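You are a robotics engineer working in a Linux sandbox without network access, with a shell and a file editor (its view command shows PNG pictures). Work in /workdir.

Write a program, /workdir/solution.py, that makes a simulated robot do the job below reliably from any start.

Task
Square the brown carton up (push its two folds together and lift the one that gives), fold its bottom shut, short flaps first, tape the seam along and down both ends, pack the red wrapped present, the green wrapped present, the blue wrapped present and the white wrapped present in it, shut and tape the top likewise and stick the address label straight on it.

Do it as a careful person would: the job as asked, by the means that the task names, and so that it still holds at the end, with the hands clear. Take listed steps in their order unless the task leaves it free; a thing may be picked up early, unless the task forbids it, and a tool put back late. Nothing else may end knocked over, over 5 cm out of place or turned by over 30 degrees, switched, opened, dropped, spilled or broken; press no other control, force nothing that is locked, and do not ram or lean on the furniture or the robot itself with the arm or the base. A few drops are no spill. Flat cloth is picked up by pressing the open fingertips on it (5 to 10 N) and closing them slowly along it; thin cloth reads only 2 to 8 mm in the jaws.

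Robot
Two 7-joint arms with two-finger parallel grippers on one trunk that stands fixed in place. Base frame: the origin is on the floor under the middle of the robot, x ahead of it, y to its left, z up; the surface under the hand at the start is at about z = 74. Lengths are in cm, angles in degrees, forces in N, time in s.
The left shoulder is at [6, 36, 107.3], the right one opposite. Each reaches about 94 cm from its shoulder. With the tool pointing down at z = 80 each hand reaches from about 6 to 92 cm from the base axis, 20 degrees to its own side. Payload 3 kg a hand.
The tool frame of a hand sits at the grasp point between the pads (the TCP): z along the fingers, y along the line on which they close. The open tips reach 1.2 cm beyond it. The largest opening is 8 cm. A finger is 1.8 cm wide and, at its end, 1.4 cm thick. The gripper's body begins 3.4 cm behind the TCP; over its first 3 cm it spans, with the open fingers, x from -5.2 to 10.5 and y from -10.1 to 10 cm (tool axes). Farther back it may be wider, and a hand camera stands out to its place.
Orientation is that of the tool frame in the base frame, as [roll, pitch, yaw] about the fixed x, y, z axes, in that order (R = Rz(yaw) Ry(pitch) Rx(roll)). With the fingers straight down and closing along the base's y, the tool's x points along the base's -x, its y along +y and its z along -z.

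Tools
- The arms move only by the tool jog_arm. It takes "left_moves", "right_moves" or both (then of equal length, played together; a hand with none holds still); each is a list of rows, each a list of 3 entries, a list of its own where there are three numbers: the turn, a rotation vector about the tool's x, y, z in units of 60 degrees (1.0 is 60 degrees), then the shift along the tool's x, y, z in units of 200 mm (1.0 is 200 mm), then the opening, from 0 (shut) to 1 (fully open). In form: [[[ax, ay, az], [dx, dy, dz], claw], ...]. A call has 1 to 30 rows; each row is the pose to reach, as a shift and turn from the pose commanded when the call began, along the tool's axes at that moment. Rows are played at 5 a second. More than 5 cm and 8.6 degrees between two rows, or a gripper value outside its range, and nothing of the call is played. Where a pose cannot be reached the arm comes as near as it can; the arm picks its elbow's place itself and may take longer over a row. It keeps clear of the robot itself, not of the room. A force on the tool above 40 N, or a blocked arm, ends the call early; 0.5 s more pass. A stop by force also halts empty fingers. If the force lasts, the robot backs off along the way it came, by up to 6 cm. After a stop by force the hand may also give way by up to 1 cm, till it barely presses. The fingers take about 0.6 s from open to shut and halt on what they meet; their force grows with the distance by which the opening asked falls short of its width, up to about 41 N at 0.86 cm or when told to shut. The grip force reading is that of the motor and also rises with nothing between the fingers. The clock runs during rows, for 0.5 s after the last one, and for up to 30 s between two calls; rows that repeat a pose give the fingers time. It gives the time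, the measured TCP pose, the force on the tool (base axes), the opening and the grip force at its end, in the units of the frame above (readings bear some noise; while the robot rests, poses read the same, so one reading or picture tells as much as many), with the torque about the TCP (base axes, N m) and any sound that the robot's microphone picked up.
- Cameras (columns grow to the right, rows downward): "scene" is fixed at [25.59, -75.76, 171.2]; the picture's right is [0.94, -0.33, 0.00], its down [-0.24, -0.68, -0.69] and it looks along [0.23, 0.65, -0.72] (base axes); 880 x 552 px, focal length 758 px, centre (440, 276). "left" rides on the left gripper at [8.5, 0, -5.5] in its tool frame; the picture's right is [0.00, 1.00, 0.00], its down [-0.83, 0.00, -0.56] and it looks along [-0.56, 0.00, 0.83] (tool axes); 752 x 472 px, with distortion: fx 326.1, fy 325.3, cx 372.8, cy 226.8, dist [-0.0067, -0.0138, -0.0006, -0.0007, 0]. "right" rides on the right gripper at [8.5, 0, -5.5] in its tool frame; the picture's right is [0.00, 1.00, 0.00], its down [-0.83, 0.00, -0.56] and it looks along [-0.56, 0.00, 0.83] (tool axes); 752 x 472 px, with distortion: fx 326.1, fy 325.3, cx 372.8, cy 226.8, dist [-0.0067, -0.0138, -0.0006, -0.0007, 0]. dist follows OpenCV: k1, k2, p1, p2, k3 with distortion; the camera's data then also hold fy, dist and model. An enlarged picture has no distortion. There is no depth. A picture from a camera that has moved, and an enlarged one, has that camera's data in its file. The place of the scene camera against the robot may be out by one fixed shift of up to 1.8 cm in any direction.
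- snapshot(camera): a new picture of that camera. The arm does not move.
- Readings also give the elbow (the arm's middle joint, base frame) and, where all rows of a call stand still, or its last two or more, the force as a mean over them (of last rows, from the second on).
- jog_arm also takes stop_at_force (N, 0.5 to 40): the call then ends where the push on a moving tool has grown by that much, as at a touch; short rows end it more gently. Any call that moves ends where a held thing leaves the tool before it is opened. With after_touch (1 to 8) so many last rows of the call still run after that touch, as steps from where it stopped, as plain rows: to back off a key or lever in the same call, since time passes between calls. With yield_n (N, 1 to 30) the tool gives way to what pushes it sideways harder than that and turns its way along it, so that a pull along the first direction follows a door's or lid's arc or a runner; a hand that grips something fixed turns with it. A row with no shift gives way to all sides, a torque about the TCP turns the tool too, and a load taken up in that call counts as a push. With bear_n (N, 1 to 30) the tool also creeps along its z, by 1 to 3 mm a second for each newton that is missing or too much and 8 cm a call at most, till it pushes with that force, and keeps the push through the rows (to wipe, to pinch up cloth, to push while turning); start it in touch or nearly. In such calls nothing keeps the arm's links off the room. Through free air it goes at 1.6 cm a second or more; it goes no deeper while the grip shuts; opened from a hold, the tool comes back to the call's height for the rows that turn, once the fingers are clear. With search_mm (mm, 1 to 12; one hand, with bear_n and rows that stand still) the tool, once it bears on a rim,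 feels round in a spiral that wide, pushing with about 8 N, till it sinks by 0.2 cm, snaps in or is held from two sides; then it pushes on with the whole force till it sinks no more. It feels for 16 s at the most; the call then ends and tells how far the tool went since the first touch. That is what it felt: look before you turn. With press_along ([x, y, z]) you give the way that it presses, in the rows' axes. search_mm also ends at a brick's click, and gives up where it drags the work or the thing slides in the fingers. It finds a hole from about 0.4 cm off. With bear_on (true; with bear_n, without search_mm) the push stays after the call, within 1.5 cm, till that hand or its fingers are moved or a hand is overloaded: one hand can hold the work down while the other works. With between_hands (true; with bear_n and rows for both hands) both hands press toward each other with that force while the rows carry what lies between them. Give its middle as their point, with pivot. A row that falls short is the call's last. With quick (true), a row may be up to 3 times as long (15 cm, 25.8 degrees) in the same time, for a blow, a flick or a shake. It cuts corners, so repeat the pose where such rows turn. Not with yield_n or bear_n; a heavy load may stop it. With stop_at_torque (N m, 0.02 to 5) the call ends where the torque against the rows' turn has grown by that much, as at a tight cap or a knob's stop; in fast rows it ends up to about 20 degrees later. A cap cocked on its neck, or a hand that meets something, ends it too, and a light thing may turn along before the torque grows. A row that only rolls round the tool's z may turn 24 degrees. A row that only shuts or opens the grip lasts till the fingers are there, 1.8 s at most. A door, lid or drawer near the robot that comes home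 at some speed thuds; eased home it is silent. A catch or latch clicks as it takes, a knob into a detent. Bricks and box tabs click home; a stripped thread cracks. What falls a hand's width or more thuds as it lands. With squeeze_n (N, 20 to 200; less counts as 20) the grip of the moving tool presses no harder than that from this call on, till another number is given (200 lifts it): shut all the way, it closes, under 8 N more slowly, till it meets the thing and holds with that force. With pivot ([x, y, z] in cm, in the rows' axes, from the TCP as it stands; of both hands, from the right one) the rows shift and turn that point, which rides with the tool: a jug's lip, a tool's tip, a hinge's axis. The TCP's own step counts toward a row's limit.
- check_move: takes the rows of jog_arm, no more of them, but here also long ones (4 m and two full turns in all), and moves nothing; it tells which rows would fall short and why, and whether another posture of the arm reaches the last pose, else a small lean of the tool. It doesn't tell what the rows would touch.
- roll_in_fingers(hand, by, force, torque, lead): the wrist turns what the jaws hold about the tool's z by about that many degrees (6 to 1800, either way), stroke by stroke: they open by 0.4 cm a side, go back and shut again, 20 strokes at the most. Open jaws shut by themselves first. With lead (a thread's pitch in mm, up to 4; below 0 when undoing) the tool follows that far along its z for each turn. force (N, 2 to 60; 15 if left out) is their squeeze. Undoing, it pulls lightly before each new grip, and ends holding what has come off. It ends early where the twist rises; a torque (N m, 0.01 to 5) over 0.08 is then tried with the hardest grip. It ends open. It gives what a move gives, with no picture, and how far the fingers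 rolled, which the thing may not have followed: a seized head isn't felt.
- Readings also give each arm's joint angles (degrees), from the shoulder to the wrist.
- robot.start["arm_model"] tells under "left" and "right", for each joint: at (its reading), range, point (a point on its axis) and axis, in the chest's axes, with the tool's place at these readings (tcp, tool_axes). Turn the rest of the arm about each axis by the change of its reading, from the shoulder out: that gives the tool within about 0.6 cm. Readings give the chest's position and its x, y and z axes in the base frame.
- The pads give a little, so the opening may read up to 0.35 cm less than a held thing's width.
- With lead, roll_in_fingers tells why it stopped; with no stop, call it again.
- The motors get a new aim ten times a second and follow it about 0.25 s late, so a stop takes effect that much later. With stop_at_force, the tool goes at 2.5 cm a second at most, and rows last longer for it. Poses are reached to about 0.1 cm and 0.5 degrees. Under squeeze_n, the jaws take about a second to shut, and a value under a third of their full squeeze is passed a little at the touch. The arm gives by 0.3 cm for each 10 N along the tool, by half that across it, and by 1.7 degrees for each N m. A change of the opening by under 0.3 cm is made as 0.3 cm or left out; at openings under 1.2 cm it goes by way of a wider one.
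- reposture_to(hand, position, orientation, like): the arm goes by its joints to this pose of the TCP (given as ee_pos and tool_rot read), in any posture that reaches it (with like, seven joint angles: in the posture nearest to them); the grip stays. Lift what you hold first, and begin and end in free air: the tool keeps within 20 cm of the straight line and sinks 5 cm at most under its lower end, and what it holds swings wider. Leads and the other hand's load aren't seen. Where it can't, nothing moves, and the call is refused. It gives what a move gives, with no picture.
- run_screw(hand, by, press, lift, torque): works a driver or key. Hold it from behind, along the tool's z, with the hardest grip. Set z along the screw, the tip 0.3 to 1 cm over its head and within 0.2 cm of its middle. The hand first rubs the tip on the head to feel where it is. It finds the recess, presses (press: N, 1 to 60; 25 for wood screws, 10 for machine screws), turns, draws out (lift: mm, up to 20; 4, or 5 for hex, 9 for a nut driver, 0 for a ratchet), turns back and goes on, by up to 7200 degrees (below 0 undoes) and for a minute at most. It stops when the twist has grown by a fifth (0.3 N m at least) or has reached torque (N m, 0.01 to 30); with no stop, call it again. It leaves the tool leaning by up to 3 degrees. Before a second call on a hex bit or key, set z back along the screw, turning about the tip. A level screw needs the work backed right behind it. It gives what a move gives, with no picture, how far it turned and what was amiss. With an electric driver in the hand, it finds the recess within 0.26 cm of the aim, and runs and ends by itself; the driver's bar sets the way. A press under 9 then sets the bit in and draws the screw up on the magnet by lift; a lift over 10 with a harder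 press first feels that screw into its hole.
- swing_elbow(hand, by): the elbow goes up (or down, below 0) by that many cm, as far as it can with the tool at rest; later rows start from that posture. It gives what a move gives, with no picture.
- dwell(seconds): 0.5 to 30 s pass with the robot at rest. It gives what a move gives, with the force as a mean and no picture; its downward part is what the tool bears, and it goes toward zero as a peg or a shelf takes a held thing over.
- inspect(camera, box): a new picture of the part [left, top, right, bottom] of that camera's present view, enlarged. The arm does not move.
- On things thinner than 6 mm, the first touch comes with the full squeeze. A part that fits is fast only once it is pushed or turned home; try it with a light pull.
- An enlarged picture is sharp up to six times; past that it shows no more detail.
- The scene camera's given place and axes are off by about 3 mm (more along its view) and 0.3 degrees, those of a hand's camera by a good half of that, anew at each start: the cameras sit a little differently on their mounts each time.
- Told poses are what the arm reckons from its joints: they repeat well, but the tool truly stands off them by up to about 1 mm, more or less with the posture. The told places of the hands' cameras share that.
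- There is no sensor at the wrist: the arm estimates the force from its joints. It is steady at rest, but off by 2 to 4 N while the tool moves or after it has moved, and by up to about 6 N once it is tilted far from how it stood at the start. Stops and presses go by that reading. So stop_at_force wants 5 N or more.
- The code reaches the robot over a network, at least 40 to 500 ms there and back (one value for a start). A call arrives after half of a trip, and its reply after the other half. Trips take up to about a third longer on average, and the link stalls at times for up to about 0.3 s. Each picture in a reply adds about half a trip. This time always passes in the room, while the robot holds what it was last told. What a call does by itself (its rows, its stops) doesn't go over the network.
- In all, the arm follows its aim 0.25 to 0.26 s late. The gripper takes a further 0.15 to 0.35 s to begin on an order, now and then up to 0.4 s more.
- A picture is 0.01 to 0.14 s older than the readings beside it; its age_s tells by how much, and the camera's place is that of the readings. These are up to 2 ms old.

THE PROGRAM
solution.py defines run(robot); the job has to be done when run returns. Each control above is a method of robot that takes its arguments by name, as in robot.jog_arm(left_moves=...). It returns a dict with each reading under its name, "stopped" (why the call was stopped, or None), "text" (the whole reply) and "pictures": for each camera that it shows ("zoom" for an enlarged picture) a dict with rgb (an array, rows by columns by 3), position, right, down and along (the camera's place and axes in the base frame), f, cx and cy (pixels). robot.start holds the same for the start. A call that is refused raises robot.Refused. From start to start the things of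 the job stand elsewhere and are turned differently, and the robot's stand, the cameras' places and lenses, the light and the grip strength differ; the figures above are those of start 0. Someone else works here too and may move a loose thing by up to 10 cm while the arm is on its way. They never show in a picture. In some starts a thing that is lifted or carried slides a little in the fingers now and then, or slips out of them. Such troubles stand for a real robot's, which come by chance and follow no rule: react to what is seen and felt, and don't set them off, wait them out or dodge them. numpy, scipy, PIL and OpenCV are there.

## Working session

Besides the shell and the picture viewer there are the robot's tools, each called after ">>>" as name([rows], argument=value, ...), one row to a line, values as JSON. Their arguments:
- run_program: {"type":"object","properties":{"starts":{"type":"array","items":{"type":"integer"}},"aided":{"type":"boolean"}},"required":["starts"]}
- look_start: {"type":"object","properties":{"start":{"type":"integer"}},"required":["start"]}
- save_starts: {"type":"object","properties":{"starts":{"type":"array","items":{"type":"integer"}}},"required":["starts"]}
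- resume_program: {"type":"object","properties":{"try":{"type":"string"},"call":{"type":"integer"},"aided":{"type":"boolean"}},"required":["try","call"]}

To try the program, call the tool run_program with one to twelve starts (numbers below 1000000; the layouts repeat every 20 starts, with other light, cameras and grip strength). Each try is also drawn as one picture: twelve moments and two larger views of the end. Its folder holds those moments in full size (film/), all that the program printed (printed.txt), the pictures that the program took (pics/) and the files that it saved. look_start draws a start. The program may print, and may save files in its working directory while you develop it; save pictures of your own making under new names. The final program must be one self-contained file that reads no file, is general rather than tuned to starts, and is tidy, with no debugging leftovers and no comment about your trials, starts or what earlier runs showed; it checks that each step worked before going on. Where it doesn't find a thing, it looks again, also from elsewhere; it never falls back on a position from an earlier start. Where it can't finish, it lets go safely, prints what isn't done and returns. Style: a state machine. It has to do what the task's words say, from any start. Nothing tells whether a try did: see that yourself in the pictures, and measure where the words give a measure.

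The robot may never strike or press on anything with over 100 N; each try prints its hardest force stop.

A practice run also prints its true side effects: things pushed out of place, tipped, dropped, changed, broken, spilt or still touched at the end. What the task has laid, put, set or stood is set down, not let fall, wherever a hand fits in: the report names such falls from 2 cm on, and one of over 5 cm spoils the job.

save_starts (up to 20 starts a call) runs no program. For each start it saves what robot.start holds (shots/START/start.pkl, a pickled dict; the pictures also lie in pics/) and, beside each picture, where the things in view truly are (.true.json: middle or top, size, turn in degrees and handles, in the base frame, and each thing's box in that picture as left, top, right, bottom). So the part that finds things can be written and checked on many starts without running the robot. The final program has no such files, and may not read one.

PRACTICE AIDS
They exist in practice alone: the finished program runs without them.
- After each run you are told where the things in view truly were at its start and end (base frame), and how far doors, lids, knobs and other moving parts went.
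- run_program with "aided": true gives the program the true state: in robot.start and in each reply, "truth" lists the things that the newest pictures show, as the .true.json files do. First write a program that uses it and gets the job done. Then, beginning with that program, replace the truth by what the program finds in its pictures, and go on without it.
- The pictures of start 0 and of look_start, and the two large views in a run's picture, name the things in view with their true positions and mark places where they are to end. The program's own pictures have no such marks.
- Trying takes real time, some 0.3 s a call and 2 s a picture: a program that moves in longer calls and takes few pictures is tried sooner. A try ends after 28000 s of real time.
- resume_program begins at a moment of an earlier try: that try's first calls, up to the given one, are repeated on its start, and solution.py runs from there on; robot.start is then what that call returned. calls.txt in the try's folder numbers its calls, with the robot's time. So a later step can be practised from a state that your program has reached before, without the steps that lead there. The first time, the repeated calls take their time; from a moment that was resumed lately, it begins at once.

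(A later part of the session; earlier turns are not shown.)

>>> run_program(starts=[128,129,130,132,134,136], aided=true)

```text
start 128: the program ran to its end; ended at 444 s after 186 calls; force stops 0; side effects: none; picture: runs/063_start128/film.png
truly, at the start (base frame, cm): brown carton middle [51.9, -9.2, 74.2], turned -114.0 degrees; wrapped present middle [37.4, 21.9, 76.5], turned 6.0 degrees; brown carton inside top [47.9, -7.4, 81.8], turned -114.0 degrees; wrapped present middle [47.4, 22.4, 76.7], turned -1.0 degrees; wrapped present middle [37.8, 13.5, 76.2], turned 1.0 degrees; wrapped present middle [47.8, 14.0, 76.4], turned 8.0 degrees; address label middle [65.8, 24.2, 81.5], turned -72.0 degrees; label feeder middle [68.3, 25.0, 77.7], turned -72.0 degrees; brown carton back wall middle [45.8, -22.9, 75.1], turned to 178.0 degrees (shut 90.0, open 0.0); brown carton back top flap middle [53.9, -26.5, 75.1], turned to 0.0 degrees (shut 90.0, open 0.0); brown carton front top flap middle [60.0, -12.9, 74.2], turned to 0.0 degrees (shut 90.0, open 0.0); brown carton left wall middle [53.4, -6.0, 74.8], turned to 2.0 degrees (shut 90.0, open 0.0); brown carton left top flap middle [61.1, -9.5, 74.8], turned to 0.0 degrees (shut 90.0, open 0.0); brown carton right wall middle [44.3, -26.1, 74.4], turned to 2.0 degrees (shut 90.0, open 0.0); brown carton right top flap middle [52.1, -29.6, 74.4], turned to -0.0 degrees (shut 90.0, open 0.0); brown carton back bottom flap middle [37.7, -19.2, 75.1], turned to 0.0 degrees (shut 90.0, open 0.0)
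truly, at the end (base frame, cm): brown carton middle [44.5, -11.3, 86.6], turned -148.0 degrees; wrapped present middle [37.4, 21.9, 76.5], turned 6.0 degrees; brown carton inside top [48.5, -17.9, 91.1], turned -148.0 degrees; wrapped present middle [47.4, 22.4, 76.7], turned -1.0 degrees; wrapped present middle [37.8, 13.5, 76.2], turned 1.0 degrees; wrapped present middle [47.8, 14.0, 76.4], turned 8.0 degrees; address label middle [65.8, 24.2, 81.5], turned -72.0 degrees; brown carton back bottom flap middle [50.0, -21.5, 91.7], turned to 89.7 degrees (shut 90.0, open 0.0); brown carton right bottom flap middle [42.1, -22.1, 91.3], turned to 89.7 degrees (shut 90.0, open 0.0); brown carton back wall middle [52.0, -24.7, 86.6], turned to 92.6 degrees (shut 90.0, open 0.0); brown carton right wall middle [38.8, -23.9, 86.6], turned to 87.4 degrees (shut 90.0, open 0.0); brown carton front bottom flap middle [46.5, -14.6, 91.7], turned to 89.9 degrees (shut 90.0, open 0.0); red tape gun middle [47.1, -45.6, 76.9], turned -16.0 degrees; brown carton left bottom flap middle [54.4, -14.0, 91.3], turned to 89.7 degrees (shut 90.0, open 0.0); present board middle [42.6, 18.0, 74.4], turned 3.0 degrees; label feeder middle [68.3, 25.0, 77.7], turned -72.0 degrees
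truly, parts that move: brown carton back wall turns from 90 (shut) to 0 (open) degrees: 178 at the start, 45 to 178 on the way, 92.6 at the end; brown carton back top flap turns from 90 (shut) to 0 (open) degrees: 0 at the start, 0 to 2.1 on the way, 1.4 at the end; brown carton front top flap turns from 90 (shut) to 0 (open) degrees: 0 at the start, -0.6 to 1.2 on the way, 0.2 at the end; brown carton left wall turns from 90 (shut) to 0 (open) degrees: 2 at the start, 2 to 135 on the way, 87.4 at the end; brown carton left top flap turns from 90 (shut) to 0 (open) degrees: 0 at the start, -0.8 to 0 on the way, -0.8 at the end; brown carton right wall turns from 90 (shut) to 0 (open) degrees: 2 at the start, 2 to 135 on the way, 87.4 at the end; brown carton right top flap turns from 90 (shut) to 0 (open) degrees: -0 at the start, -0 to 1.4 on the way, 1.3 at the end; brown carton back bottom flap turns from 90 (shut) to 0 (open) degrees: 0 at the start, -14.4 to 90.3 on the way, 89.7 at the end
tape: the tape did not stick to the wall
tape: the tape did not stick to the wall
take_gun: stopped in row 8 (right hand): the held thing left the tool
fetch_gun: stopped in row 9 (left hand): the arm was blocked (forearm on something outside)
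fetch_gun: stopped in row 8 (left hand): the arm was blocked (forearm on something outside)
fetch_gun: stopped in row 9 (left hand): the arm was blocked (forearm on something outside)

start 129: the program ran to its end; ended at 293 s after 123 calls; force stops 0; side effects: none; picture: runs/063_start129/film.png
truly, at the start (base frame, cm): brown carton middle [63.3, -9.0, 74.2], turned -108.0 degrees; wrapped present middle [48.6, 24.2, 76.5], turned -6.0 degrees; brown carton inside top [59.0, -7.6, 81.8], turned -108.0 degrees; wrapped present middle [58.5, 22.7, 76.7], turned -13.0 degrees; wrapped present middle [47.3, 15.8, 76.2], turned -11.0 degrees; wrapped present middle [57.2, 14.4, 76.4], turned -4.0 degrees; address label middle [77.8, 20.1, 81.5], turned -79.0 degrees; present board middle [52.9, 19.3, 74.4], turned -9.0 degrees; brown carton back bottom flap middle [50.1, -20.5, 75.1], turned to 0.0 degrees (shut 90.0, open 0.0); brown carton back wall middle [58.5, -23.3, 75.1], turned to 178.0 degrees (shut 90.0, open 0.0); brown carton right bottom flap middle [49.4, -23.9, 74.4], turned to -0.0 degrees (shut 90.0, open 0.0); brown carton right wall middle [57.4, -26.6, 74.4], turned to 2.0 degrees (shut 90.0, open 0.0); brown carton back top flap middle [67.0, -26.1, 75.1], turned to 0.0 degrees (shut 90.0, open 0.0); brown carton right top flap middle [65.5, -29.3, 74.4], turned to -0.0 degrees (shut 90.0, open 0.0); brown carton front bottom flap middle [54.8, -6.2, 74.2], turned to 0.0 degrees (shut 90.0, open 0.0); brown carton left bottom flap middle [56.3, -3.0, 74.8], turned to 0.0 degrees (shut 90.0, open 0.0)
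truly, at the end (base frame, cm): brown carton middle [58.8, -8.8, 86.6], turned -161.0 degrees; wrapped present middle [48.6, 24.2, 76.5], turned -6.0 degrees; brown carton inside top [61.2, -16.1, 91.1], turned -161.0 degrees; wrapped present middle [58.5, 22.7, 76.7], turned -13.0 degrees; wrapped present middle [47.3, 15.8, 76.2], turned -11.0 degrees; wrapped present middle [57.2, 14.4, 76.4], turned -4.0 degrees; address label middle [77.8, 20.1, 81.5], turned -79.0 degrees; brown carton right bottom flap middle [54.0, -18.7, 91.3], turned to 89.7 degrees (shut 90.0, open 0.0); brown carton front bottom flap middle [60.0, -12.4, 91.7], turned to 90.1 degrees (shut 90.0, open 0.0); brown carton back bottom flap middle [61.8, -19.9, 91.7], turned to 89.9 degrees (shut 90.0, open 0.0); brown carton right wall middle [50.3, -19.8, 86.6], turned to 87.4 degrees (shut 90.0, open 0.0); brown carton left bottom flap middle [67.9, -13.7, 91.3], turned to 89.7 degrees (shut 90.0, open 0.0); brown carton back wall middle [63.1, -23.6, 86.6], turned to 92.6 degrees (shut 90.0, open 0.0); brown carton left wall middle [71.5, -12.6, 86.6], turned to 87.4 degrees (shut 90.0, open 0.0); brown carton right top flap middle [50.4, -19.7, 78.2], turned to 0.9 degrees (shut 90.0, open 0.0); brown carton front top flap middle [58.8, -8.8, 77.8], turned to -0.2 degrees (shut 90.0, open 0.0)
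truly, parts that move: brown carton back bottom flap turns from 90 (shut) to 0 (open) degrees: 0 at the start, -14.3 to 90.3 on the way, 89.9 at the end; brown carton back wall turns from 90 (shut) to 0 (open) degrees: 178 at the start, 45 to 178 on the way, 92.6 at the end; brown carton right bottom flap turns from 90 (shut) to 0 (open) degrees: -0 at the start, -0 to 114.6 on the way, 89.7 at the end; brown carton right wall turns from 90 (shut) to 0 (open) degrees: 2 at the start, 2 to 135 on the way, 87.4 at the end; brown carton back top flap turns from 90 (shut) to 0 (open) degrees: 0 at the start, 0 to 1.4 on the way, 1.4 at the end; brown carton right top flap turns from 90 (shut) to 0 (open) degrees: -0 at the start, -0 to 0.9 on the way, 0.9 at the end; brown carton front bottom flap turns from 90 (shut) to 0 (open) degrees: 0 at the start, -3.8 to 90.3 on the way, 90.1 at the end; brown carton left bottom flap turns from 90 (shut) to 0 (open) degrees: 0 at the start, 0 to 99.1 on the way, 89.7 at the end

start 130: the program ran to its end; ended at 286 s after 127 calls; force stops 0; side effects: none; picture: runs/063_start130/film.png
truly, at the start (base frame, cm): brown carton middle [61.5, -6.0, 74.2], turned -90.0 degrees; wrapped present middle [60.7, 24.4, 76.5], turned -83.0 degrees; brown carton inside top [57.0, -6.0, 81.8], turned -90.0 degrees; wrapped present middle [61.4, 14.4, 76.7], turned -90.0 degrees; wrapped present middle [52.4, 23.8, 76.2], turned -88.0 degrees; wrapped present middle [53.0, 13.9, 76.4], turned -81.0 degrees; address label middle [75.4, 19.5, 81.5], turned -90.0 degrees; brown carton back bottom flap middle [52.6, -21.0, 75.1], turned to 0.0 degrees (shut 90.0, open 0.0); brown carton back wall middle [61.5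, -21.0, 75.1], turned to 178.0 degrees (shut 90.0, open 0.0); brown carton front bottom flap middle [52.6, -6.0, 74.2], turned to 0.0 degrees (shut 90.0, open 0.0); brown carton left bottom flap middle [53.0, -2.5, 74.8], turned to 0.0 degrees (shut 90.0, open 0.0); brown carton back top flap middle [70.4, -21.0, 75.1], turned to 0.0 degrees (shut 90.0, open 0.0); brown carton left wall middle [61.5, -2.5, 74.8], turned to 2.0 degrees (shut 90.0, open 0.0); brown carton front top flap middle [70.4, -6.0, 74.2], turned to 0.0 degrees (shut 90.0, open 0.0); present board middle [56.9, 19.1, 74.4], turned -86.0 degrees; brown carton left top flap middle [70.0, -2.5, 74.8], turned to 0.0 degrees (shut 90.0, open 0.0)
truly, at the end (base frame, cm): brown carton middle [52.7, -6.2, 86.6], turned -156.0 degrees; wrapped present middle [60.7, 24.4, 76.5], turned -83.0 degrees; brown carton inside top [55.8, -13.2, 91.1], turned -156.0 degrees; wrapped present middle [61.4, 14.4, 76.7], turned -90.0 degrees; wrapped present middle [52.4, 23.8, 76.2], turned -88.0 degrees; wrapped present middle [53.0, 13.9, 76.4], turned -81.0 degrees; address label middle [75.4, 19.5, 81.5], turned -90.0 degrees; brown carton right bottom flap middle [48.8, -16.5, 91.3], turned to 89.8 degrees (shut 90.0, open 0.0); brown carton front bottom flap middle [54.2, -9.7, 91.7], turned to 90.1 degrees (shut 90.0, open 0.0); brown carton back bottom flap middle [56.8, -17.0, 91.7], turned to 89.9 degrees (shut 90.0, open 0.0); brown carton left bottom flap middle [62.2, -10.2, 91.3], turned to 89.8 degrees (shut 90.0, open 0.0); brown carton right wall middle [45.3, -17.9, 86.6], turned to 87.4 degrees (shut 90.0, open 0.0); brown carton back wall middle [58.3, -20.5, 86.6], turned to 92.6 degrees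 (shut 90.0, open 0.0); brown carton left wall middle [65.7, -8.8, 86.6], turned to 87.4 degrees (shut 90.0, open 0.0); brown carton right top flap middle [45.4, -17.8, 78.2], turned to 1.1 degrees (shut 90.0, open 0.0); brown carton front top flap middle [52.7, -6.2, 77.8], turned to -0.0 degrees (shut 90.0, open 0.0)
truly, parts that move: brown carton back bottom flap turns from 90 (shut) to 0 (open) degrees: 0 at the start, -13.6 to 90.3 on the way, 89.9 at the end; brown carton back wall turns from 90 (shut) to 0 (open) degrees: 178 at the start, 45 to 178 on the way, 92.6 at the end; brown carton front bottom flap turns from 90 (shut) to 0 (open) degrees: 0 at the start, -1.4 to 90.3 on the way, 90.1 at the end; brown carton left bottom flap turns from 90 (shut) to 0 (open) degrees: 0 at the start, 0 to 121.3 on the way, 89.8 at the end; brown carton back top flap turns from 90 (shut) to 0 (open) degrees: 0 at the start, 0 to 2.5 on the way, 1.5 at the end; brown carton left wall turns from 90 (shut) to 0 (open) degrees: 2 at the start, 2 to 135 on the way, 87.4 at the end; brown carton front top flap turns from 90 (shut) to 0 (open) degrees: 0 at the start, -0.9 to 1.2 on the way, -0 at the end; brown carton left top flap turns from 90 (shut) to 0 (open) degrees: 0 at the start, -0.5 to 0 on the way, -0.5 at the end

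start 132: the program ran to its end; ended at 284 s after 123 calls; force stops 0; side effects: none; picture: runs/063_start132/film.png
truly, at the start (base frame, cm): brown carton middle [59.6, -0.8, 74.2], turned -111.0 degrees; wrapped present middle [58.5, 28.6, 76.5], turned -162.0 degrees; brown carton inside top [55.4, 0.8, 81.8], turned -111.0 degrees; wrapped present middle [48.9, 26.0, 76.7], turned -169.0 degrees; wrapped present middle [56.3, 36.7, 76.2], turned -167.0 degrees; wrapped present middle [46.7, 34.1, 76.4], turned -160.0 degrees; address label middle [70.4, 19.5, 81.5], turned -90.0 degrees; brown carton back bottom flap middle [46.0, -11.6, 75.1], turned to 0.0 degrees (shut 90.0, open 0.0); brown carton front bottom flap middle [51.3, 2.4, 74.2], turned to 0.0 degrees (shut 90.0, open 0.0); brown carton left bottom flap middle [52.9, 5.5, 74.8], turned to 0.0 degrees (shut 90.0, open 0.0); brown carton back wall middle [54.3, -14.8, 75.1], turned to 178.0 degrees (shut 90.0, open 0.0); brown carton right bottom flap middle [45.1, -15.1, 74.4], turned to -0.0 degrees (shut 90.0, open 0.0); brown carton left wall middle [60.8, 2.5, 74.8], turned to 2.0 degrees (shut 90.0, open 0.0); brown carton right wall middle [53.0, -18.1, 74.4], turned to 2.0 degrees (shut 90.0, open 0.0); present board middle [52.6, 31.4, 74.4], turned -165.0 degrees; brown carton back top flap middle [62.6, -17.9, 75.1], turned to 0.0 degrees (shut 90.0, open 0.0)
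truly, at the end (base frame, cm): brown carton middle [52.2, -6.3, 86.6], turned -153.0 degrees; wrapped present middle [58.5, 28.6, 76.5], turned -162.0 degrees; brown carton inside top [55.7, -13.2, 91.1], turned -153.0 degrees; wrapped present middle [48.9, 26.0, 76.7], turned -169.0 degrees; wrapped present middle [56.3, 36.7, 76.2], turned -167.0 degrees; wrapped present middle [46.7, 34.1, 76.4], turned -160.0 degrees; address label middle [70.4, 19.5, 81.5], turned -90.0 degrees; brown carton right bottom flap middle [48.9, -16.8, 91.3], turned to 89.7 degrees (shut 90.0, open 0.0); brown carton front bottom flap middle [54.0, -9.7, 91.7], turned to 90.0 degrees (shut 90.0, open 0.0); brown carton back bottom flap middle [56.8, -16.9, 91.7], turned to 90.0 degrees (shut 90.0, open 0.0); brown carton left bottom flap middle [61.9, -9.9, 91.3], turned to 89.7 degrees (shut 90.0, open 0.0); brown carton right wall middle [45.4, -18.4, 86.6], turned to 87.4 degrees (shut 90.0, open 0.0); brown carton back wall middle [58.6, -20.3, 86.6], turned to 92.6 degrees (shut 90.0, open 0.0); brown carton left wall middle [65.4, -8.3, 86.6], turned to 87.4 degrees (shut 90.0, open 0.0); brown carton right top flap middle [45.5, -18.3, 78.2], turned to 1.0 degrees (shut 90.0, open 0.0); brown carton front top flap middle [52.2, -6.3, 77.8], turned to -0.2 degrees (shut 90.0, open 0.0)
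truly, parts that move: brown carton back bottom flap turns from 90 (shut) to 0 (open) degrees: 0 at the start, -12.3 to 90.3 on the way, 90 at the end; brown carton front bottom flap turns from 90 (shut) to 0 (open) degrees: 0 at the start, -3.9 to 90.3 on the way, 90 at the end; brown carton left bottom flap turns from 90 (shut) to 0 (open) degrees: 0 at the start, 0 to 120.4 on the way, 89.7 at the end; brown carton back wall turns from 90 (shut) to 0 (open) degrees: 178 at the start, 45 to 178 on the way, 92.6 at the end; brown carton right bottom flap turns from 90 (shut) to 0 (open) degrees: -0 at the start, -0 to 118.4 on the way, 89.7 at the end; brown carton left wall turns from 90 (shut) to 0 (open) degrees: 2 at the start, 2 to 135 on the way, 87.4 at the end; brown carton right wall turns from 90 (shut) to 0 (open) degrees: 2 at the start, 2 to 135 on the way, 87.4 at the end; brown carton back top flap turns from 90 (shut) to 0 (open) degrees: 0 at the start, 0 to 2.6 on the way, 1.2 at the end

start 134: the program ran to its end; ended at 293 s after 123 calls; force stops 0; side effects: none; picture: runs/063_start134/film.png
truly, at the start (base frame, cm): brown carton middle [54.5, -5.8, 74.2], turned -65.0 degrees; wrapped present middle [42.8, 34.8, 76.5], turned 37.0 degrees; brown carton inside top [50.5, -7.7, 81.8], turned -65.0 degrees; wrapped present middle [51.1, 40.4, 76.7], turned 30.0 degrees; wrapped present middle [47.5, 27.8, 76.2], turned 32.0 degrees; wrapped present middle [55.8, 33.5, 76.4], turned 39.0 degrees; address label middle [72.1, 29.7, 81.5], turned -88.0 degrees; brown carton back top flap middle [69.0, -15.5, 75.1], turned to 0.0 degrees (shut 90.0, open 0.0); brown carton back wall middle [60.9, -19.4, 75.1],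 turned to 178.0 degrees (shut 90.0, open 0.0); brown carton back bottom flap middle [52.9, -23.2, 75.1], turned to 0.0 degrees (shut 90.0, open 0.0); brown carton front top flap middle [62.5, -2.0, 74.2], turned to 0.0 degrees (shut 90.0, open 0.0); carton leaflet middle [87.6, -2.1, 87.3], turned -84.0 degrees; red tape gun middle [59.6, -40.8, 76.9], turned -9.0 degrees; brown carton left top flap middle [60.7, 1.0, 74.8], turned to 0.0 degrees (shut 90.0, open 0.0); brown carton left wall middle [53.0, -2.6, 74.8], turned to 2.0 degrees (shut 90.0, open 0.0); present board middle [49.3, 34.1, 74.4], turned 34.0 degrees
truly, at the end (base frame, cm): brown carton middle [59.9, 9.0, 86.6], turned -169.0 degrees; wrapped present middle [42.8, 34.8, 76.5], turned 37.0 degrees; brown carton inside top [61.4, 1.5, 91.1], turned -169.0 degrees; wrapped present middle [51.1, 40.4, 76.7], turned 30.0 degrees; wrapped present middle [47.5, 27.8, 76.2], turned 32.0 degrees; wrapped present middle [55.8, 33.5, 76.4], turned 39.0 degrees; address label middle [72.1, 29.7, 81.5], turned -88.0 degrees; brown carton right bottom flap middle [53.9, -0.2, 91.3], turned to 89.8 degrees (shut 90.0, open 0.0); brown carton back bottom flap middle [61.5, -2.4, 91.7], turned to 90.0 degrees (shut 90.0, open 0.0); brown carton front bottom flap middle [60.6, 5.3, 91.7], turned to 90.2 degrees (shut 90.0, open 0.0); brown carton right wall middle [50.1, -0.8, 86.6], turned to 87.4 degrees (shut 90.0, open 0.0); brown carton left bottom flap middle [68.3, 3.1, 91.3], turned to 89.8 degrees (shut 90.0, open 0.0); brown carton back wall middle [62.3, -6.1, 86.6], turned to 92.6 degrees (shut 90.0, open 0.0); brown carton left wall middle [72.0, 3.7, 86.6], turned to 87.4 degrees (shut 90.0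, open 0.0); brown carton right top flap middle [50.2, -0.7, 78.2], turned to 1.3 degrees (shut 90.0, open 0.0); brown carton front top flap middle [59.9, 9.0, 77.8], turned to -0.1 degrees (shut 90.0, open 0.0)
truly, parts that move: brown carton back top flap turns from 90 (shut) to 0 (open) degrees: 0 at the start, 0 to 2.1 on the way, 1.2 at the end; brown carton back wall turns from 90 (shut) to 0 (open) degrees: 178 at the start, 45 to 178 on the way, 92.6 at the end; brown carton back bottom flap turns from 90 (shut) to 0 (open) degrees: 0 at the start, -17.1 to 90.3 on the way, 90 at the end; brown carton front top flap turns from 90 (shut) to 0 (open) degrees: 0 at the start, -0.1 to 0.7 on the way, -0.1 at the end; brown carton left top flap turns from 90 (shut) to 0 (open) degrees: 0 at the start, -0.7 to 0 on the way, -0.7 at the end; brown carton left wall turns from 90 (shut) to 0 (open) degrees: 2 at the start, 2 to 135 on the way, 87.4 at the end; brown carton front bottom flap turns from 90 (shut) to 0 (open) degrees: 0 at the start, -3.4 to 90.3 on the way, 90.2 at the end; brown carton left bottom flap turns from 90 (shut) to 0 (open) degrees: 0 at the start, 0 to 120.4 on the way, 89.8 at the end

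start 136: the program ran to its end; ended at 306 s after 133 calls; force stops 0; side effects: none; picture: runs/063_start136/film.png
truly, at the start (base frame, cm): brown carton middle [54.8, -0.2, 74.2], turned -108.0 degrees; wrapped present middle [52.1, 27.2, 76.5], turned -132.0 degrees; brown carton inside top [50.6, 1.1, 81.8], turned -108.0 degrees; wrapped present middle [45.0, 20.2, 76.7], turned -139.0 degrees; wrapped present middle [46.2, 33.2, 76.2], turned -137.0 degrees; wrapped present middle [39.1, 26.1, 76.4], turned -130.0 degrees; address label middle [65.6, 25.5, 81.5], turned -95.0 degrees; present board middle [45.6, 26.7, 74.4], turned -135.0 degrees; brown carton back top flap middle [58.8, -17.2, 75.1], turned to 0.0 degrees (shut 90.0, open 0.0); brown carton right top flap middle [57.3, -20.4, 74.4], turned to -0.0 degrees (shut 90.0, open 0.0); brown carton back wall middle [50.3, -14.5, 75.1], turned to 178.0 degrees (shut 90.0, open 0.0); brown carton front top flap middle [63.3, -2.9, 74.2], turned to 0.0 degrees (shut 90.0, open 0.0); brown carton right wall middle [49.2, -17.9, 74.4], turned to 2.0 degrees (shut 90.0, open 0.0); brown carton left top flap middle [64.0, 0.6, 74.8], turned to 0.0 degrees (shut 90.0, open 0.0); carton leaflet middle [86.9, -0.6, 87.3], turned -88.0 degrees; brown carton left wall middle [55.9, 3.1, 74.8], turned to 2.0 degrees (shut 90.0, open 0.0)
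truly, at the end (base frame, cm): brown carton middle [52.8, -5.8, 86.6], turned -152.0 degrees; wrapped present middle [52.1, 27.2, 76.5], turned -132.0 degrees; brown carton inside top [56.5, -12.5, 91.1], turned -152.0 degrees; wrapped present middle [45.0, 20.2, 76.7], turned -139.0 degrees; wrapped present middle [46.2, 33.2, 76.2], turned -137.0 degrees; wrapped present middle [39.1, 26.1, 76.4], turned -130.0 degrees; address label middle [65.6, 25.5, 81.5], turned -95.0 degrees; brown carton right bottom flap middle [49.8, -16.3, 91.3], turned to 89.7 degrees (shut 90.0, open 0.0); brown carton front bottom flap middle [54.7, -9.1, 91.7], turned to 90.0 degrees (shut 90.0, open 0.0); brown carton back bottom flap middle [57.7, -16.2, 91.7], turned to 89.8 degrees (shut 90.0, open 0.0); brown carton left bottom flap middle [62.6, -9.0, 91.3], turned to 89.7 degrees (shut 90.0, open 0.0); brown carton right wall middle [46.4, -18.0, 86.6], turned to 87.4 degrees (shut 90.0, open 0.0); brown carton back wall middle [59.6, -19.6, 86.6], turned to 92.6 degrees (shut 90.0, open 0.0); brown carton left wall middle [66.1, -7.4, 86.6], turned to 87.4 degrees (shut 90.0, open 0.0); brown carton right top flap middle [46.4, -17.9, 78.2], turned to 1.2 degrees (shut 90.0, open 0.0); brown carton front top flap middle [52.8, -5.8, 77.8], turned to -0.1 degrees (shut 90.0, open 0.0)
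truly, parts that move: brown carton back top flap turns from 90 (shut) to 0 (open) degrees: 0 at the start, 0 to 1.7 on the way, 1.1 at the end; brown carton right top flap turns from 90 (shut) to 0 (open) degrees: -0 at the start, -0 to 1.3 on the way, 1.2 at the end; brown carton back wall turns from 90 (shut) to 0 (open) degrees: 178 at the start, 45 to 178 on the way, 92.6 at the end; brown carton front top flap turns from 90 (shut) to 0 (open) degrees: 0 at the start, -0.3 to 1.1 on the way, -0.1 at the end; brown carton right wall turns from 90 (shut) to 0 (open) degrees: 2 at the start, 2 to 135 on the way, 87.4 at the end; brown carton left top flap turns from 90 (shut) to 0 (open) degrees: 0 at the start, -0.8 to 0.1 on the way, -0.7 at the end; brown carton left wall turns from 90 (shut) to 0 (open) degrees: 2 at the start, 2 to 135 on the way, 87.4 at the end; brown carton left bottom flap turns from 90 (shut) to 0 (open) degrees: 0 at the start, 0 to 119.5 on the way, 89.7 at the end
```

```bash
cd /workdir; sed -n '/>take_gun/,$p' runs/063_start128/brief.txt; echo; sed -n '/>take_gun/,/>fetch/p' runs/063_start128/log.txt | cut -c1-260 | sed 's/ q\[[^]]*\]//g' | head -60
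```

```text
>take_gun #93 t210 
>tape #100 t227 
TROUBLE #127 tape the tape did not stick to the wall
>look_again #129 t309 
 #132 carton [51.7,-16.2,30.1] z91 sh4 L[91,90] S[91,89] m0.82 | err [0.2,-0.1,0.0] 1.1 th87 [90,90,90,90]
>hold_flaps_shut #132 t312 
#133 ['hold_flaps_shut:1444'] armgap 1.8 j7-fore
 #136 carton [51.3,-15.9,28.8] z91 sh3 L[90,90] S[90,90] m0.88 | err [0.0,0.4,0.0] -0.2 th87 [90,90,90,90]
>take_gun #136 t321 
>tape #143 t337 
#145 ['run_tape:1617', 'tape:1605'] armgap 1.8 j7-fore
#146 ['roll_on_wall:1571', 'run_tape:1619'] armgap 2.3 j7-fore
#147 ['roll_on_wall:1573', 'run_tape:1619'] armgap 2.3 j7-fore
#148 ['roll_on_wall:1571', 'run_tape:1619'] armgap 2.0 j7-fore
#149 ['roll_on_wall:1571', 'run_tape:1619'] armgap 2.4 j7-fore
TROUBLE #154 tape the tape did not stick to the wall
>look_again #156 t382 
 #159 carton [48.3,-18.0,33.0] z91 sh5 L[91,91] S[91,90] m0.84 | err [0.1,-0.1,0.0] 1.0 th87 [90,90,90,90]
>hold_flaps_shut #159 t386 
#160 ['hold_flaps_shut:1444'] armgap 1.1 j7-fore
 #163 carton [48.0,-17.7,31.5] z91 sh3 L[90,90] S[90,90] m0.92 | err [-0.0,0.4,0.0] -0.5 th87 [90,90,90,90]
>take_gun #163 t397 
#170 ['take_gun:1475'] stopped in row 8 (right hand): the held thing left the tool; the commanded pose is now the measured one
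TROUBLE #170 take_gun stopped in row 8 (right hand): the held thing left the tool
>look_again #174 t424 
>fetch_gun #174 t424 
#178 ['see_fallen_gun:1490', 'fetch_gun:1501'] stopped in row 9 (left hand): the arm was blocked (forearm on something outside); the commanded pose is now the measured one
TROUBLE #178 fetch_gun stopped in row 9 (left hand): the arm was blocked (forearm on something outside)
>look_again #178 t431 
>fetch_gun #178 t431 
#182 ['see_fallen_gun:1490', 'fetch_gun:1501'] stopped in row 8 (left hand): the arm was blocked (forearm on something outside); the commanded pose is now the measured one
TROUBLE #182 fetch_gun stopped in row 8 (left hand): the arm was blocked (forearm on something outside)
>look_again #182 t437 
>fetch_gun #182 t437 
#186 ['see_fallen_gun:1490', 'fetch_gun:1501'] stopped in row 9 (left hand): the arm was blocked (forearm on something outside); the commanded pose is now the measured one
TROUBLE #186 fetch_gun stopped in row 9 (left hand): the arm was blocked (forearm on something outside)
>look_again #186 t444 
END #186 t444 real1045 elbow45/54 margin(6, 'lJ6#83') done2

== >take_gun #93 t210 
#94 t215  take_gun:1466 | r[42.6,-48.2,92.9] F[0,1,2] o8.01 g0
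#95 snapshot right take_gun:1467
#96 t218  grip_gun:1456 take_gun:1474 | r[44.3,-47.9,82.4] F[-1,0,1] o6.0 g0
#97 t221  grip_gun:1457 take_gun:1474 | r[43.6,-48.0,77.4] F[-1,0,1] o6.0 g0
#98 t222  grip_gun:1459 take_gun:1474 | r[43.6,-48.0,76.9] F[-1,2,2] o6.0 g0
#99 t224  grip_gun:1460 take_gun:1474 | r[43.6,-48.0,76.9] F[-1,2,1] o2.19 g29
#100 t227  take_gun:1475 | r[46.7,-51.4,85.3] F[-2,2,-3] o2.19 g30
== >tape #100 t227 
#101 t232  carry_gun:1600 run_tape:1616 roller[14.12,-11.87,-6.1]FK[-2,2,-5]M[-0.26,-0.03,-0.34] | r[70.1,-20.8,104.1] F[-3,1,-5] o2.19 g30
#102 t235  run_tape:1617 tape:1605 roller[13.19,-0.06,-6.16]FK[-2,3,-5]M[-0.03,0.12,-0.43] | r[65.0,-10.1,104.0] F[-3,2,-5] o2.19 g30
#103 t239  roll_on_wall:1571 run_tape:1619 roller[10.72,-0.12,-0.16]FK[2,1,-5]M[0.05,-0.84,-0.55] | r[64.3,-10.4,109.6] F[2,2,-5] o2.37 g30 heard:rip, rip
#104 t240  roll_on_wall:1573 run_tape:1619 roller[12.4,-0.05,-0.62]FK[-1,2,-5]M[-0.23,-0.18,-0.41] | r[64.2,-10.4,109.6] F[-2,1,-5] o2.22 g30
#105 t242  roll_onto_lid:1581 run_tape:1620 roller[12.38,-0.03,2.5]FK[-1,3,-6]M[-0.1,0.02,-0.17] | r[64.2,-10.4,112.6] F[-2,2,-6] o2.19 g30
#106 t244  roll_onto_lid:1583 run_tape:1620 roller[10.03,-0.09,2.51]FK[-2,3,-5]M[-0.12,0.16,-0.31] | r[62.1,-11.3,112.7] F[-3,2,-5] o2.19 g30
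#107 t246  roll_onto_lid:1586 run_tape:1620 roller[9.98,-0.06,1.61]FK[-1,3,-2]M[-0.05,0.15,0.0] | r[62.1,-11.2,111.8] F[-2,2,-2] o2.19 g30 stopped in row 7 (right hand): the force on the tool changed by as much as was asked; the comman
#108 t247  roll_on_lid:1593 run_tape:1621 roller[9.95,0.01,1.6]FK[0,2,5]M[-0.14,0.22,-0.21] | r[62.0,-11.2,111.7] F[-1,2,5] o2.19 g30
#109 t249  roll_on_lid:1593 run_tape:1621 roller[7.99,0.1,1.57]FK[-1,3,7]M[-0.05,0.36,-0.43] | r[60.2,-11.9,111.7] F[-2,3,7] o2.19 g29 heard:rip
#110 t251  roll_on_lid:1593 run_tape:1621 roller[3.87,0.13,1.59]FK[0,3,4]M[0.21,0.09,-0.2] | r[56.3,-13.4,111.7] F[-1,3,4] o2.19 g30 heard:rip
#111 t253  run_tape:1623 tape:1605 | l[41.3,-13.1,96.6] F[-1,-2,0] o4.89 g0 heard:rip
#112 t257  run_tape:1624 tape:1605 | l[49.7,-3.1,103.8] F[-1,0,-2] o4.89 g0
#113 t259  roll_on_lid:1593 run_tape:1625 roller[0.94,0.09,1.56]FK[0,2,4]M[-0.02,0.15,-0.28] | r[52.1,-15.1,111.9] F[-1,2,4] o2.19 g30 heard:rip
#114 t261  roll_on_lid:1593 run_tape:1625 roller[-1.91,0.08,1.57]FK[0,2,7]M[-0.28,-0.14,-0.11] | r[47.8,-16.8,112.0] F[-1,2,7] o2.19 g30 heard:rip
#115 t264  roll_on_lid:1593 run_tape:1625 roller[-6.04,0.02,1.54]FK[-2,3,3]M[-0.09,-0.22,-0.12] | r[40.9,-19.6,111.7] F[-3,2,3] o2.19 g30 heard:rip
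#116 t267  roll_on_lid:1593 run_tape:1625 roller[-9.1,-0.01,1.49]FK[-2,3,3]M[-0.19,-0.3,-0.3] | r[35.7,-21.7,111.0] F[-3,2,3] o2.19 g30 heard:rip
#117 t269  run_tape:1626 tape:1605 | l[52.6,-10.6,94.8] F[-1,0,-1] o4.89 g0
#118 t271  run_tape:1627 tape:1605 | l[52.6,-10.6,93.4] F[-2,1,7] o4.86 g0
#119 t278  run_tape:1628 tape:1605 roller[-13.81,-0.07,-1.82]FK[2,0,-3]M[-0.2,0.71,-0.1] | r[22.7,-27.1,100.8] F[2,1,-3] o2.79 g30 heard:rip
#120 t282  roll_on_wall:1571 run_tape:1629 roller[-11.62,0.04,-3.28]FK[-7,2,-4]M[-0.07,0.5,0.01] | r[23.3,-26.7,96.8] F[-7,0,-4] o2.4 g30
#121 t283  roll_on_wall:1573 run_tape:1629 roller[-12.81,-0.01,-5.57]FK[-2,4,-4]M[-0.14,0.4,0.02] | r[23.5,-26.6,96.8] F[-3,3,-4] o2.4 g30
#122 t289  roll_on_wall:1571 run_tape:1629 roller[-11.09,0.04,-2.02]FK[-6,4,-4]M[-0.21,0.52,-0.05] | r[23.3,-26.7,96.8] F[-7,2,-4] o2.4 g30
#123 t290  roll_on_wall:1573 run_tape:1629 roller[-12.81,-0.1,-5.54]FK[-3,3,-5]M[-0.21,0.29,-0.3] | r[23.4,-26.7,96.8] F[-4,2,-5] o2.4 g30
#124 t295  carry_gun:1600 put_gun_back:1642 roller[-0.58,-36.98,-12.81]FK[-2,4,-4]M[-0.46,0.22,-0.19] | r[46.3,-51.4,87.9] F[-3,3,-4] o2.19 g31 heard:snap
#125 t299  put_gun_back:1643 tape:1608 | l[52.6,-10.5,103.7] F[-2,-1,1] o4.89 g0 roller[-0.63,-34.61,-14.52]FK[-1,1,-2]M[-0.28,-0.28,-0.05] | r[43.2,-48.1,77.2] F[-1,0,-2] o2.19 g30
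#126 t301  put_gun_back:1645 tape:1608 roller[-0.69,-34.53,-14.7]FK[-1,-1,-2]M[-0.25,0.14,0.09] | r[43.1,-48.1,76.9] F[-1,-1,-2] o2.19 g30 stopped in row 3 (right hand): the force on the tool changed by as much as was asked; the comma
#127 t302  put_gun_back:1646 tape:1608 roller[-0.67,-34.53,-14.92]FK[-1,0,0]M[-0.14,-0.27,-0.06] | r[43.1,-48.1,76.9] F[-1,-1,0] o6.0 g0
== TROUBLE #127 tape the tape did not stick to the wall
#128 t305  let_go:1868 roller[0.14,-34.67,-8.94]FK[-1,1,0]M[-0.16,-0.11,-0.08] | r[43.9,-47.9,82.9] F[-1,0,0] o6.0 g0
#129 t309  let_go:1868 roller[0.41,-34.77,11.46]FK[0,1,0]M[-0.08,-0.07,-0.06] | r[44.2,-47.9,103.3] F[-1,1,0] o6.0 g0
== >look_again #129 t309 
#130 t312  views_across:1234 measure:1242 | l[44.0,-4.3,119.7] F[-1,0,-2] o7.98 g0 | r[44.7,-27.8,119.2] F[-1,0,0] o8.01 g0
#131 snapshot left views_across:1236 measure:1242
#132 snapshot right views_across:1236 measure:1242
==  #132 carton [51.7,-16.2,30.1] z91 sh4 L[91,90] S[91,89] m0.82 | err [0.2,-0.1,0.0] 1.1 th87 [90,90,90,90]
== >hold_flaps_shut #132 t312 
#133 t317  hold_flaps_shut:1444 | l[45.9,-19.5,102.8] F[-1,1,0] o7.98 g0 | r[63.5,-32.5,111.2] F[0,1,0] o8.01 g0 armgap 1.8 j7-fore
== #133 ['hold_flaps_shut:1444'] armgap 1.8 j7-fore
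#134 t318  hold_flaps_shut:1446 | l[45.9,-19.6,99.4] F[-1,1,1] o7.98 g0
#135 t321  hold_flaps_shut:1447 | l[45.9,-19.6,93.3] F[-2,1,2] o4.89 g0
#136 snapshot right hold_flaps_shut:1448
==  #136 carton [51.3,-15.9,28.8] z91 sh3 L[90,90] S[90,90] m0.88 | err [0.0,0.4,0.0] -0.2 th87 [90,90,90,90]
== >take_gun #136 t321 
#137 t326  take_gun:1466 | r[42.8,-48.1,92.9] F[-1,0,0] o8.01 g0
#138 snapshot right take_gun:1467
#139 t329  grip_gun:1456 take_gun:1474 | r[44.9,-47.9,82.3] F[-1,1,1] o6.0 g0
#140 t332  grip_gun:1457 take_gun:1474 | r[44.1,-48.1,77.4] F[0,1,2] o6.0 g0
#141 t333  grip_gun:1459 take_gun:1474 | r[44.2,-48.0,76.9] F[0,1,1] o6.0 g0
#142 t334  grip_gun:1460 take_gun:1474 | r[44.2,-48.0,76.9] F[-1,1,1] o2.19 g30
#143 t337  take_gun:1475 | r[47.4,-51.4,85.3] F[-4,3,-4] o2.19 g30
== >tape #143 t337 
```

```bash
cd /workdir; for s in 129 130 132 134 136; do echo "--$s"; sed -n '/>take_gun/,$p' runs/063_start$s/brief.txt; done; cat tools/tapes.py | head -20; python3 tools/tapes.py '063*'
```

```text
--129
>take_gun #84 t188 
>tape #91 t205 
#115 ['run_tape:1632', 'tape:1605'] r[-14,-4,19]
>check_taped #120 t288 
 #123 carton [60.8,-16.3,18.9] z91 sh4 L[90,90] S[89,90] m0.85 | err [-0.1,-0.1,0.0] -0.1 th87 [90,90,90,90]
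>turn_over #123 t292 
END #123 t292 real744 elbow34/53 margin(12, 'rJ4#110') done3
--130
>take_gun #84 t184 
>tape #91 t200 
>check_taped #124 t281 
 #127 carton [55.7,-13.5,24.0] z91 sh4 L[92,90] S[90,88] m0.80 | err [0.2,-0.2,0.0] -0.0 th87 [90,90,90,90]
>turn_over #127 t285 
END #127 t285 real736 elbow35/54 margin(11, 'rJ4#110') done3
--132
>take_gun #84 t183 
>tape #91 t198 
#115 ['run_tape:1632', 'tape:1605'] r[-13,-2,22]
>check_taped #120 t279 
 #123 carton [55.4,-13.2,27.4] z91 sh4 L[90,91] S[90,89] m0.85 | err [0.1,0.1,0.0] 0.4 th87 [90,90,90,90]
>turn_over #123 t284 
END #123 t284 real733 elbow38/54 margin(6, 'lJ6#74') done3
--134
>take_gun #84 t189 
>tape #91 t205 
#115 ['run_tape:1632', 'tape:1605'] r[-12,1,23]
>check_taped #120 t287 
 #123 carton [61.2,1.6,11.4] z91 sh3 L[91,90] S[90,88] m0.84 | err [0.1,0.2,0.0] 0.4 th87 [90,90,90,90]
>turn_over #123 t292 
END #123 t292 real732 elbow45/59 margin(10, 'rJ4#110') done3
--136
>take_gun #94 t204 
>tape #101 t219 
>check_taped #130 t301 
 #133 carton [56.4,-12.6,28.7] z91 sh4 L[90,90] S[91,89] m0.84 | err [0.2,-0.0,0.0] 0.7 th87 [90,90,90,90]
>turn_over #133 t306 
END #133 t306 real772 elbow36/54 margin(6, 'lJ6#84') done3
import sys,re
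for run in sys.argv[1:]:
    out=[]; cur=None
    for l in open(run+'/log.txt'):
        if l.startswith('== >tape'): cur=[]; out.append(cur)
        elif l.startswith('== >'): cur=None
        elif cur is not None and l.startswith('#'):
            w=l.split()[2].split(':')[0]; r=l.count('rip'); s='S'*l.count('snap'); F=re.search(r'FK\[(.*?)\]',l); g=re.search(r'\| r.*? g(\d+)',l)
            if F:
                F=[int(x) for x in F.group(1).split(',')]
                if w=='roll_on_wall': cur.append(f'w{r}({F[0]})'+s)
                elif w=='roll_on_lid': cur.append(f'{r}'+s)
                elif r or s: cur.append(f't{r}'+s)
                if len(cur)==1: G=g.group(1)
    for c in out: print(run[-3:],'g'+G,' '.join(c))Traceback (most recent call last):
  File "/workdir/tools/tapes.py", line 4, in <module>
    for l in open(run+'/log.txt'):
             ~~~~^^^^^^^^^^^^^^^^
FileNotFoundError: [Errno 2] No such file or directory: '063*/log.txt'
```

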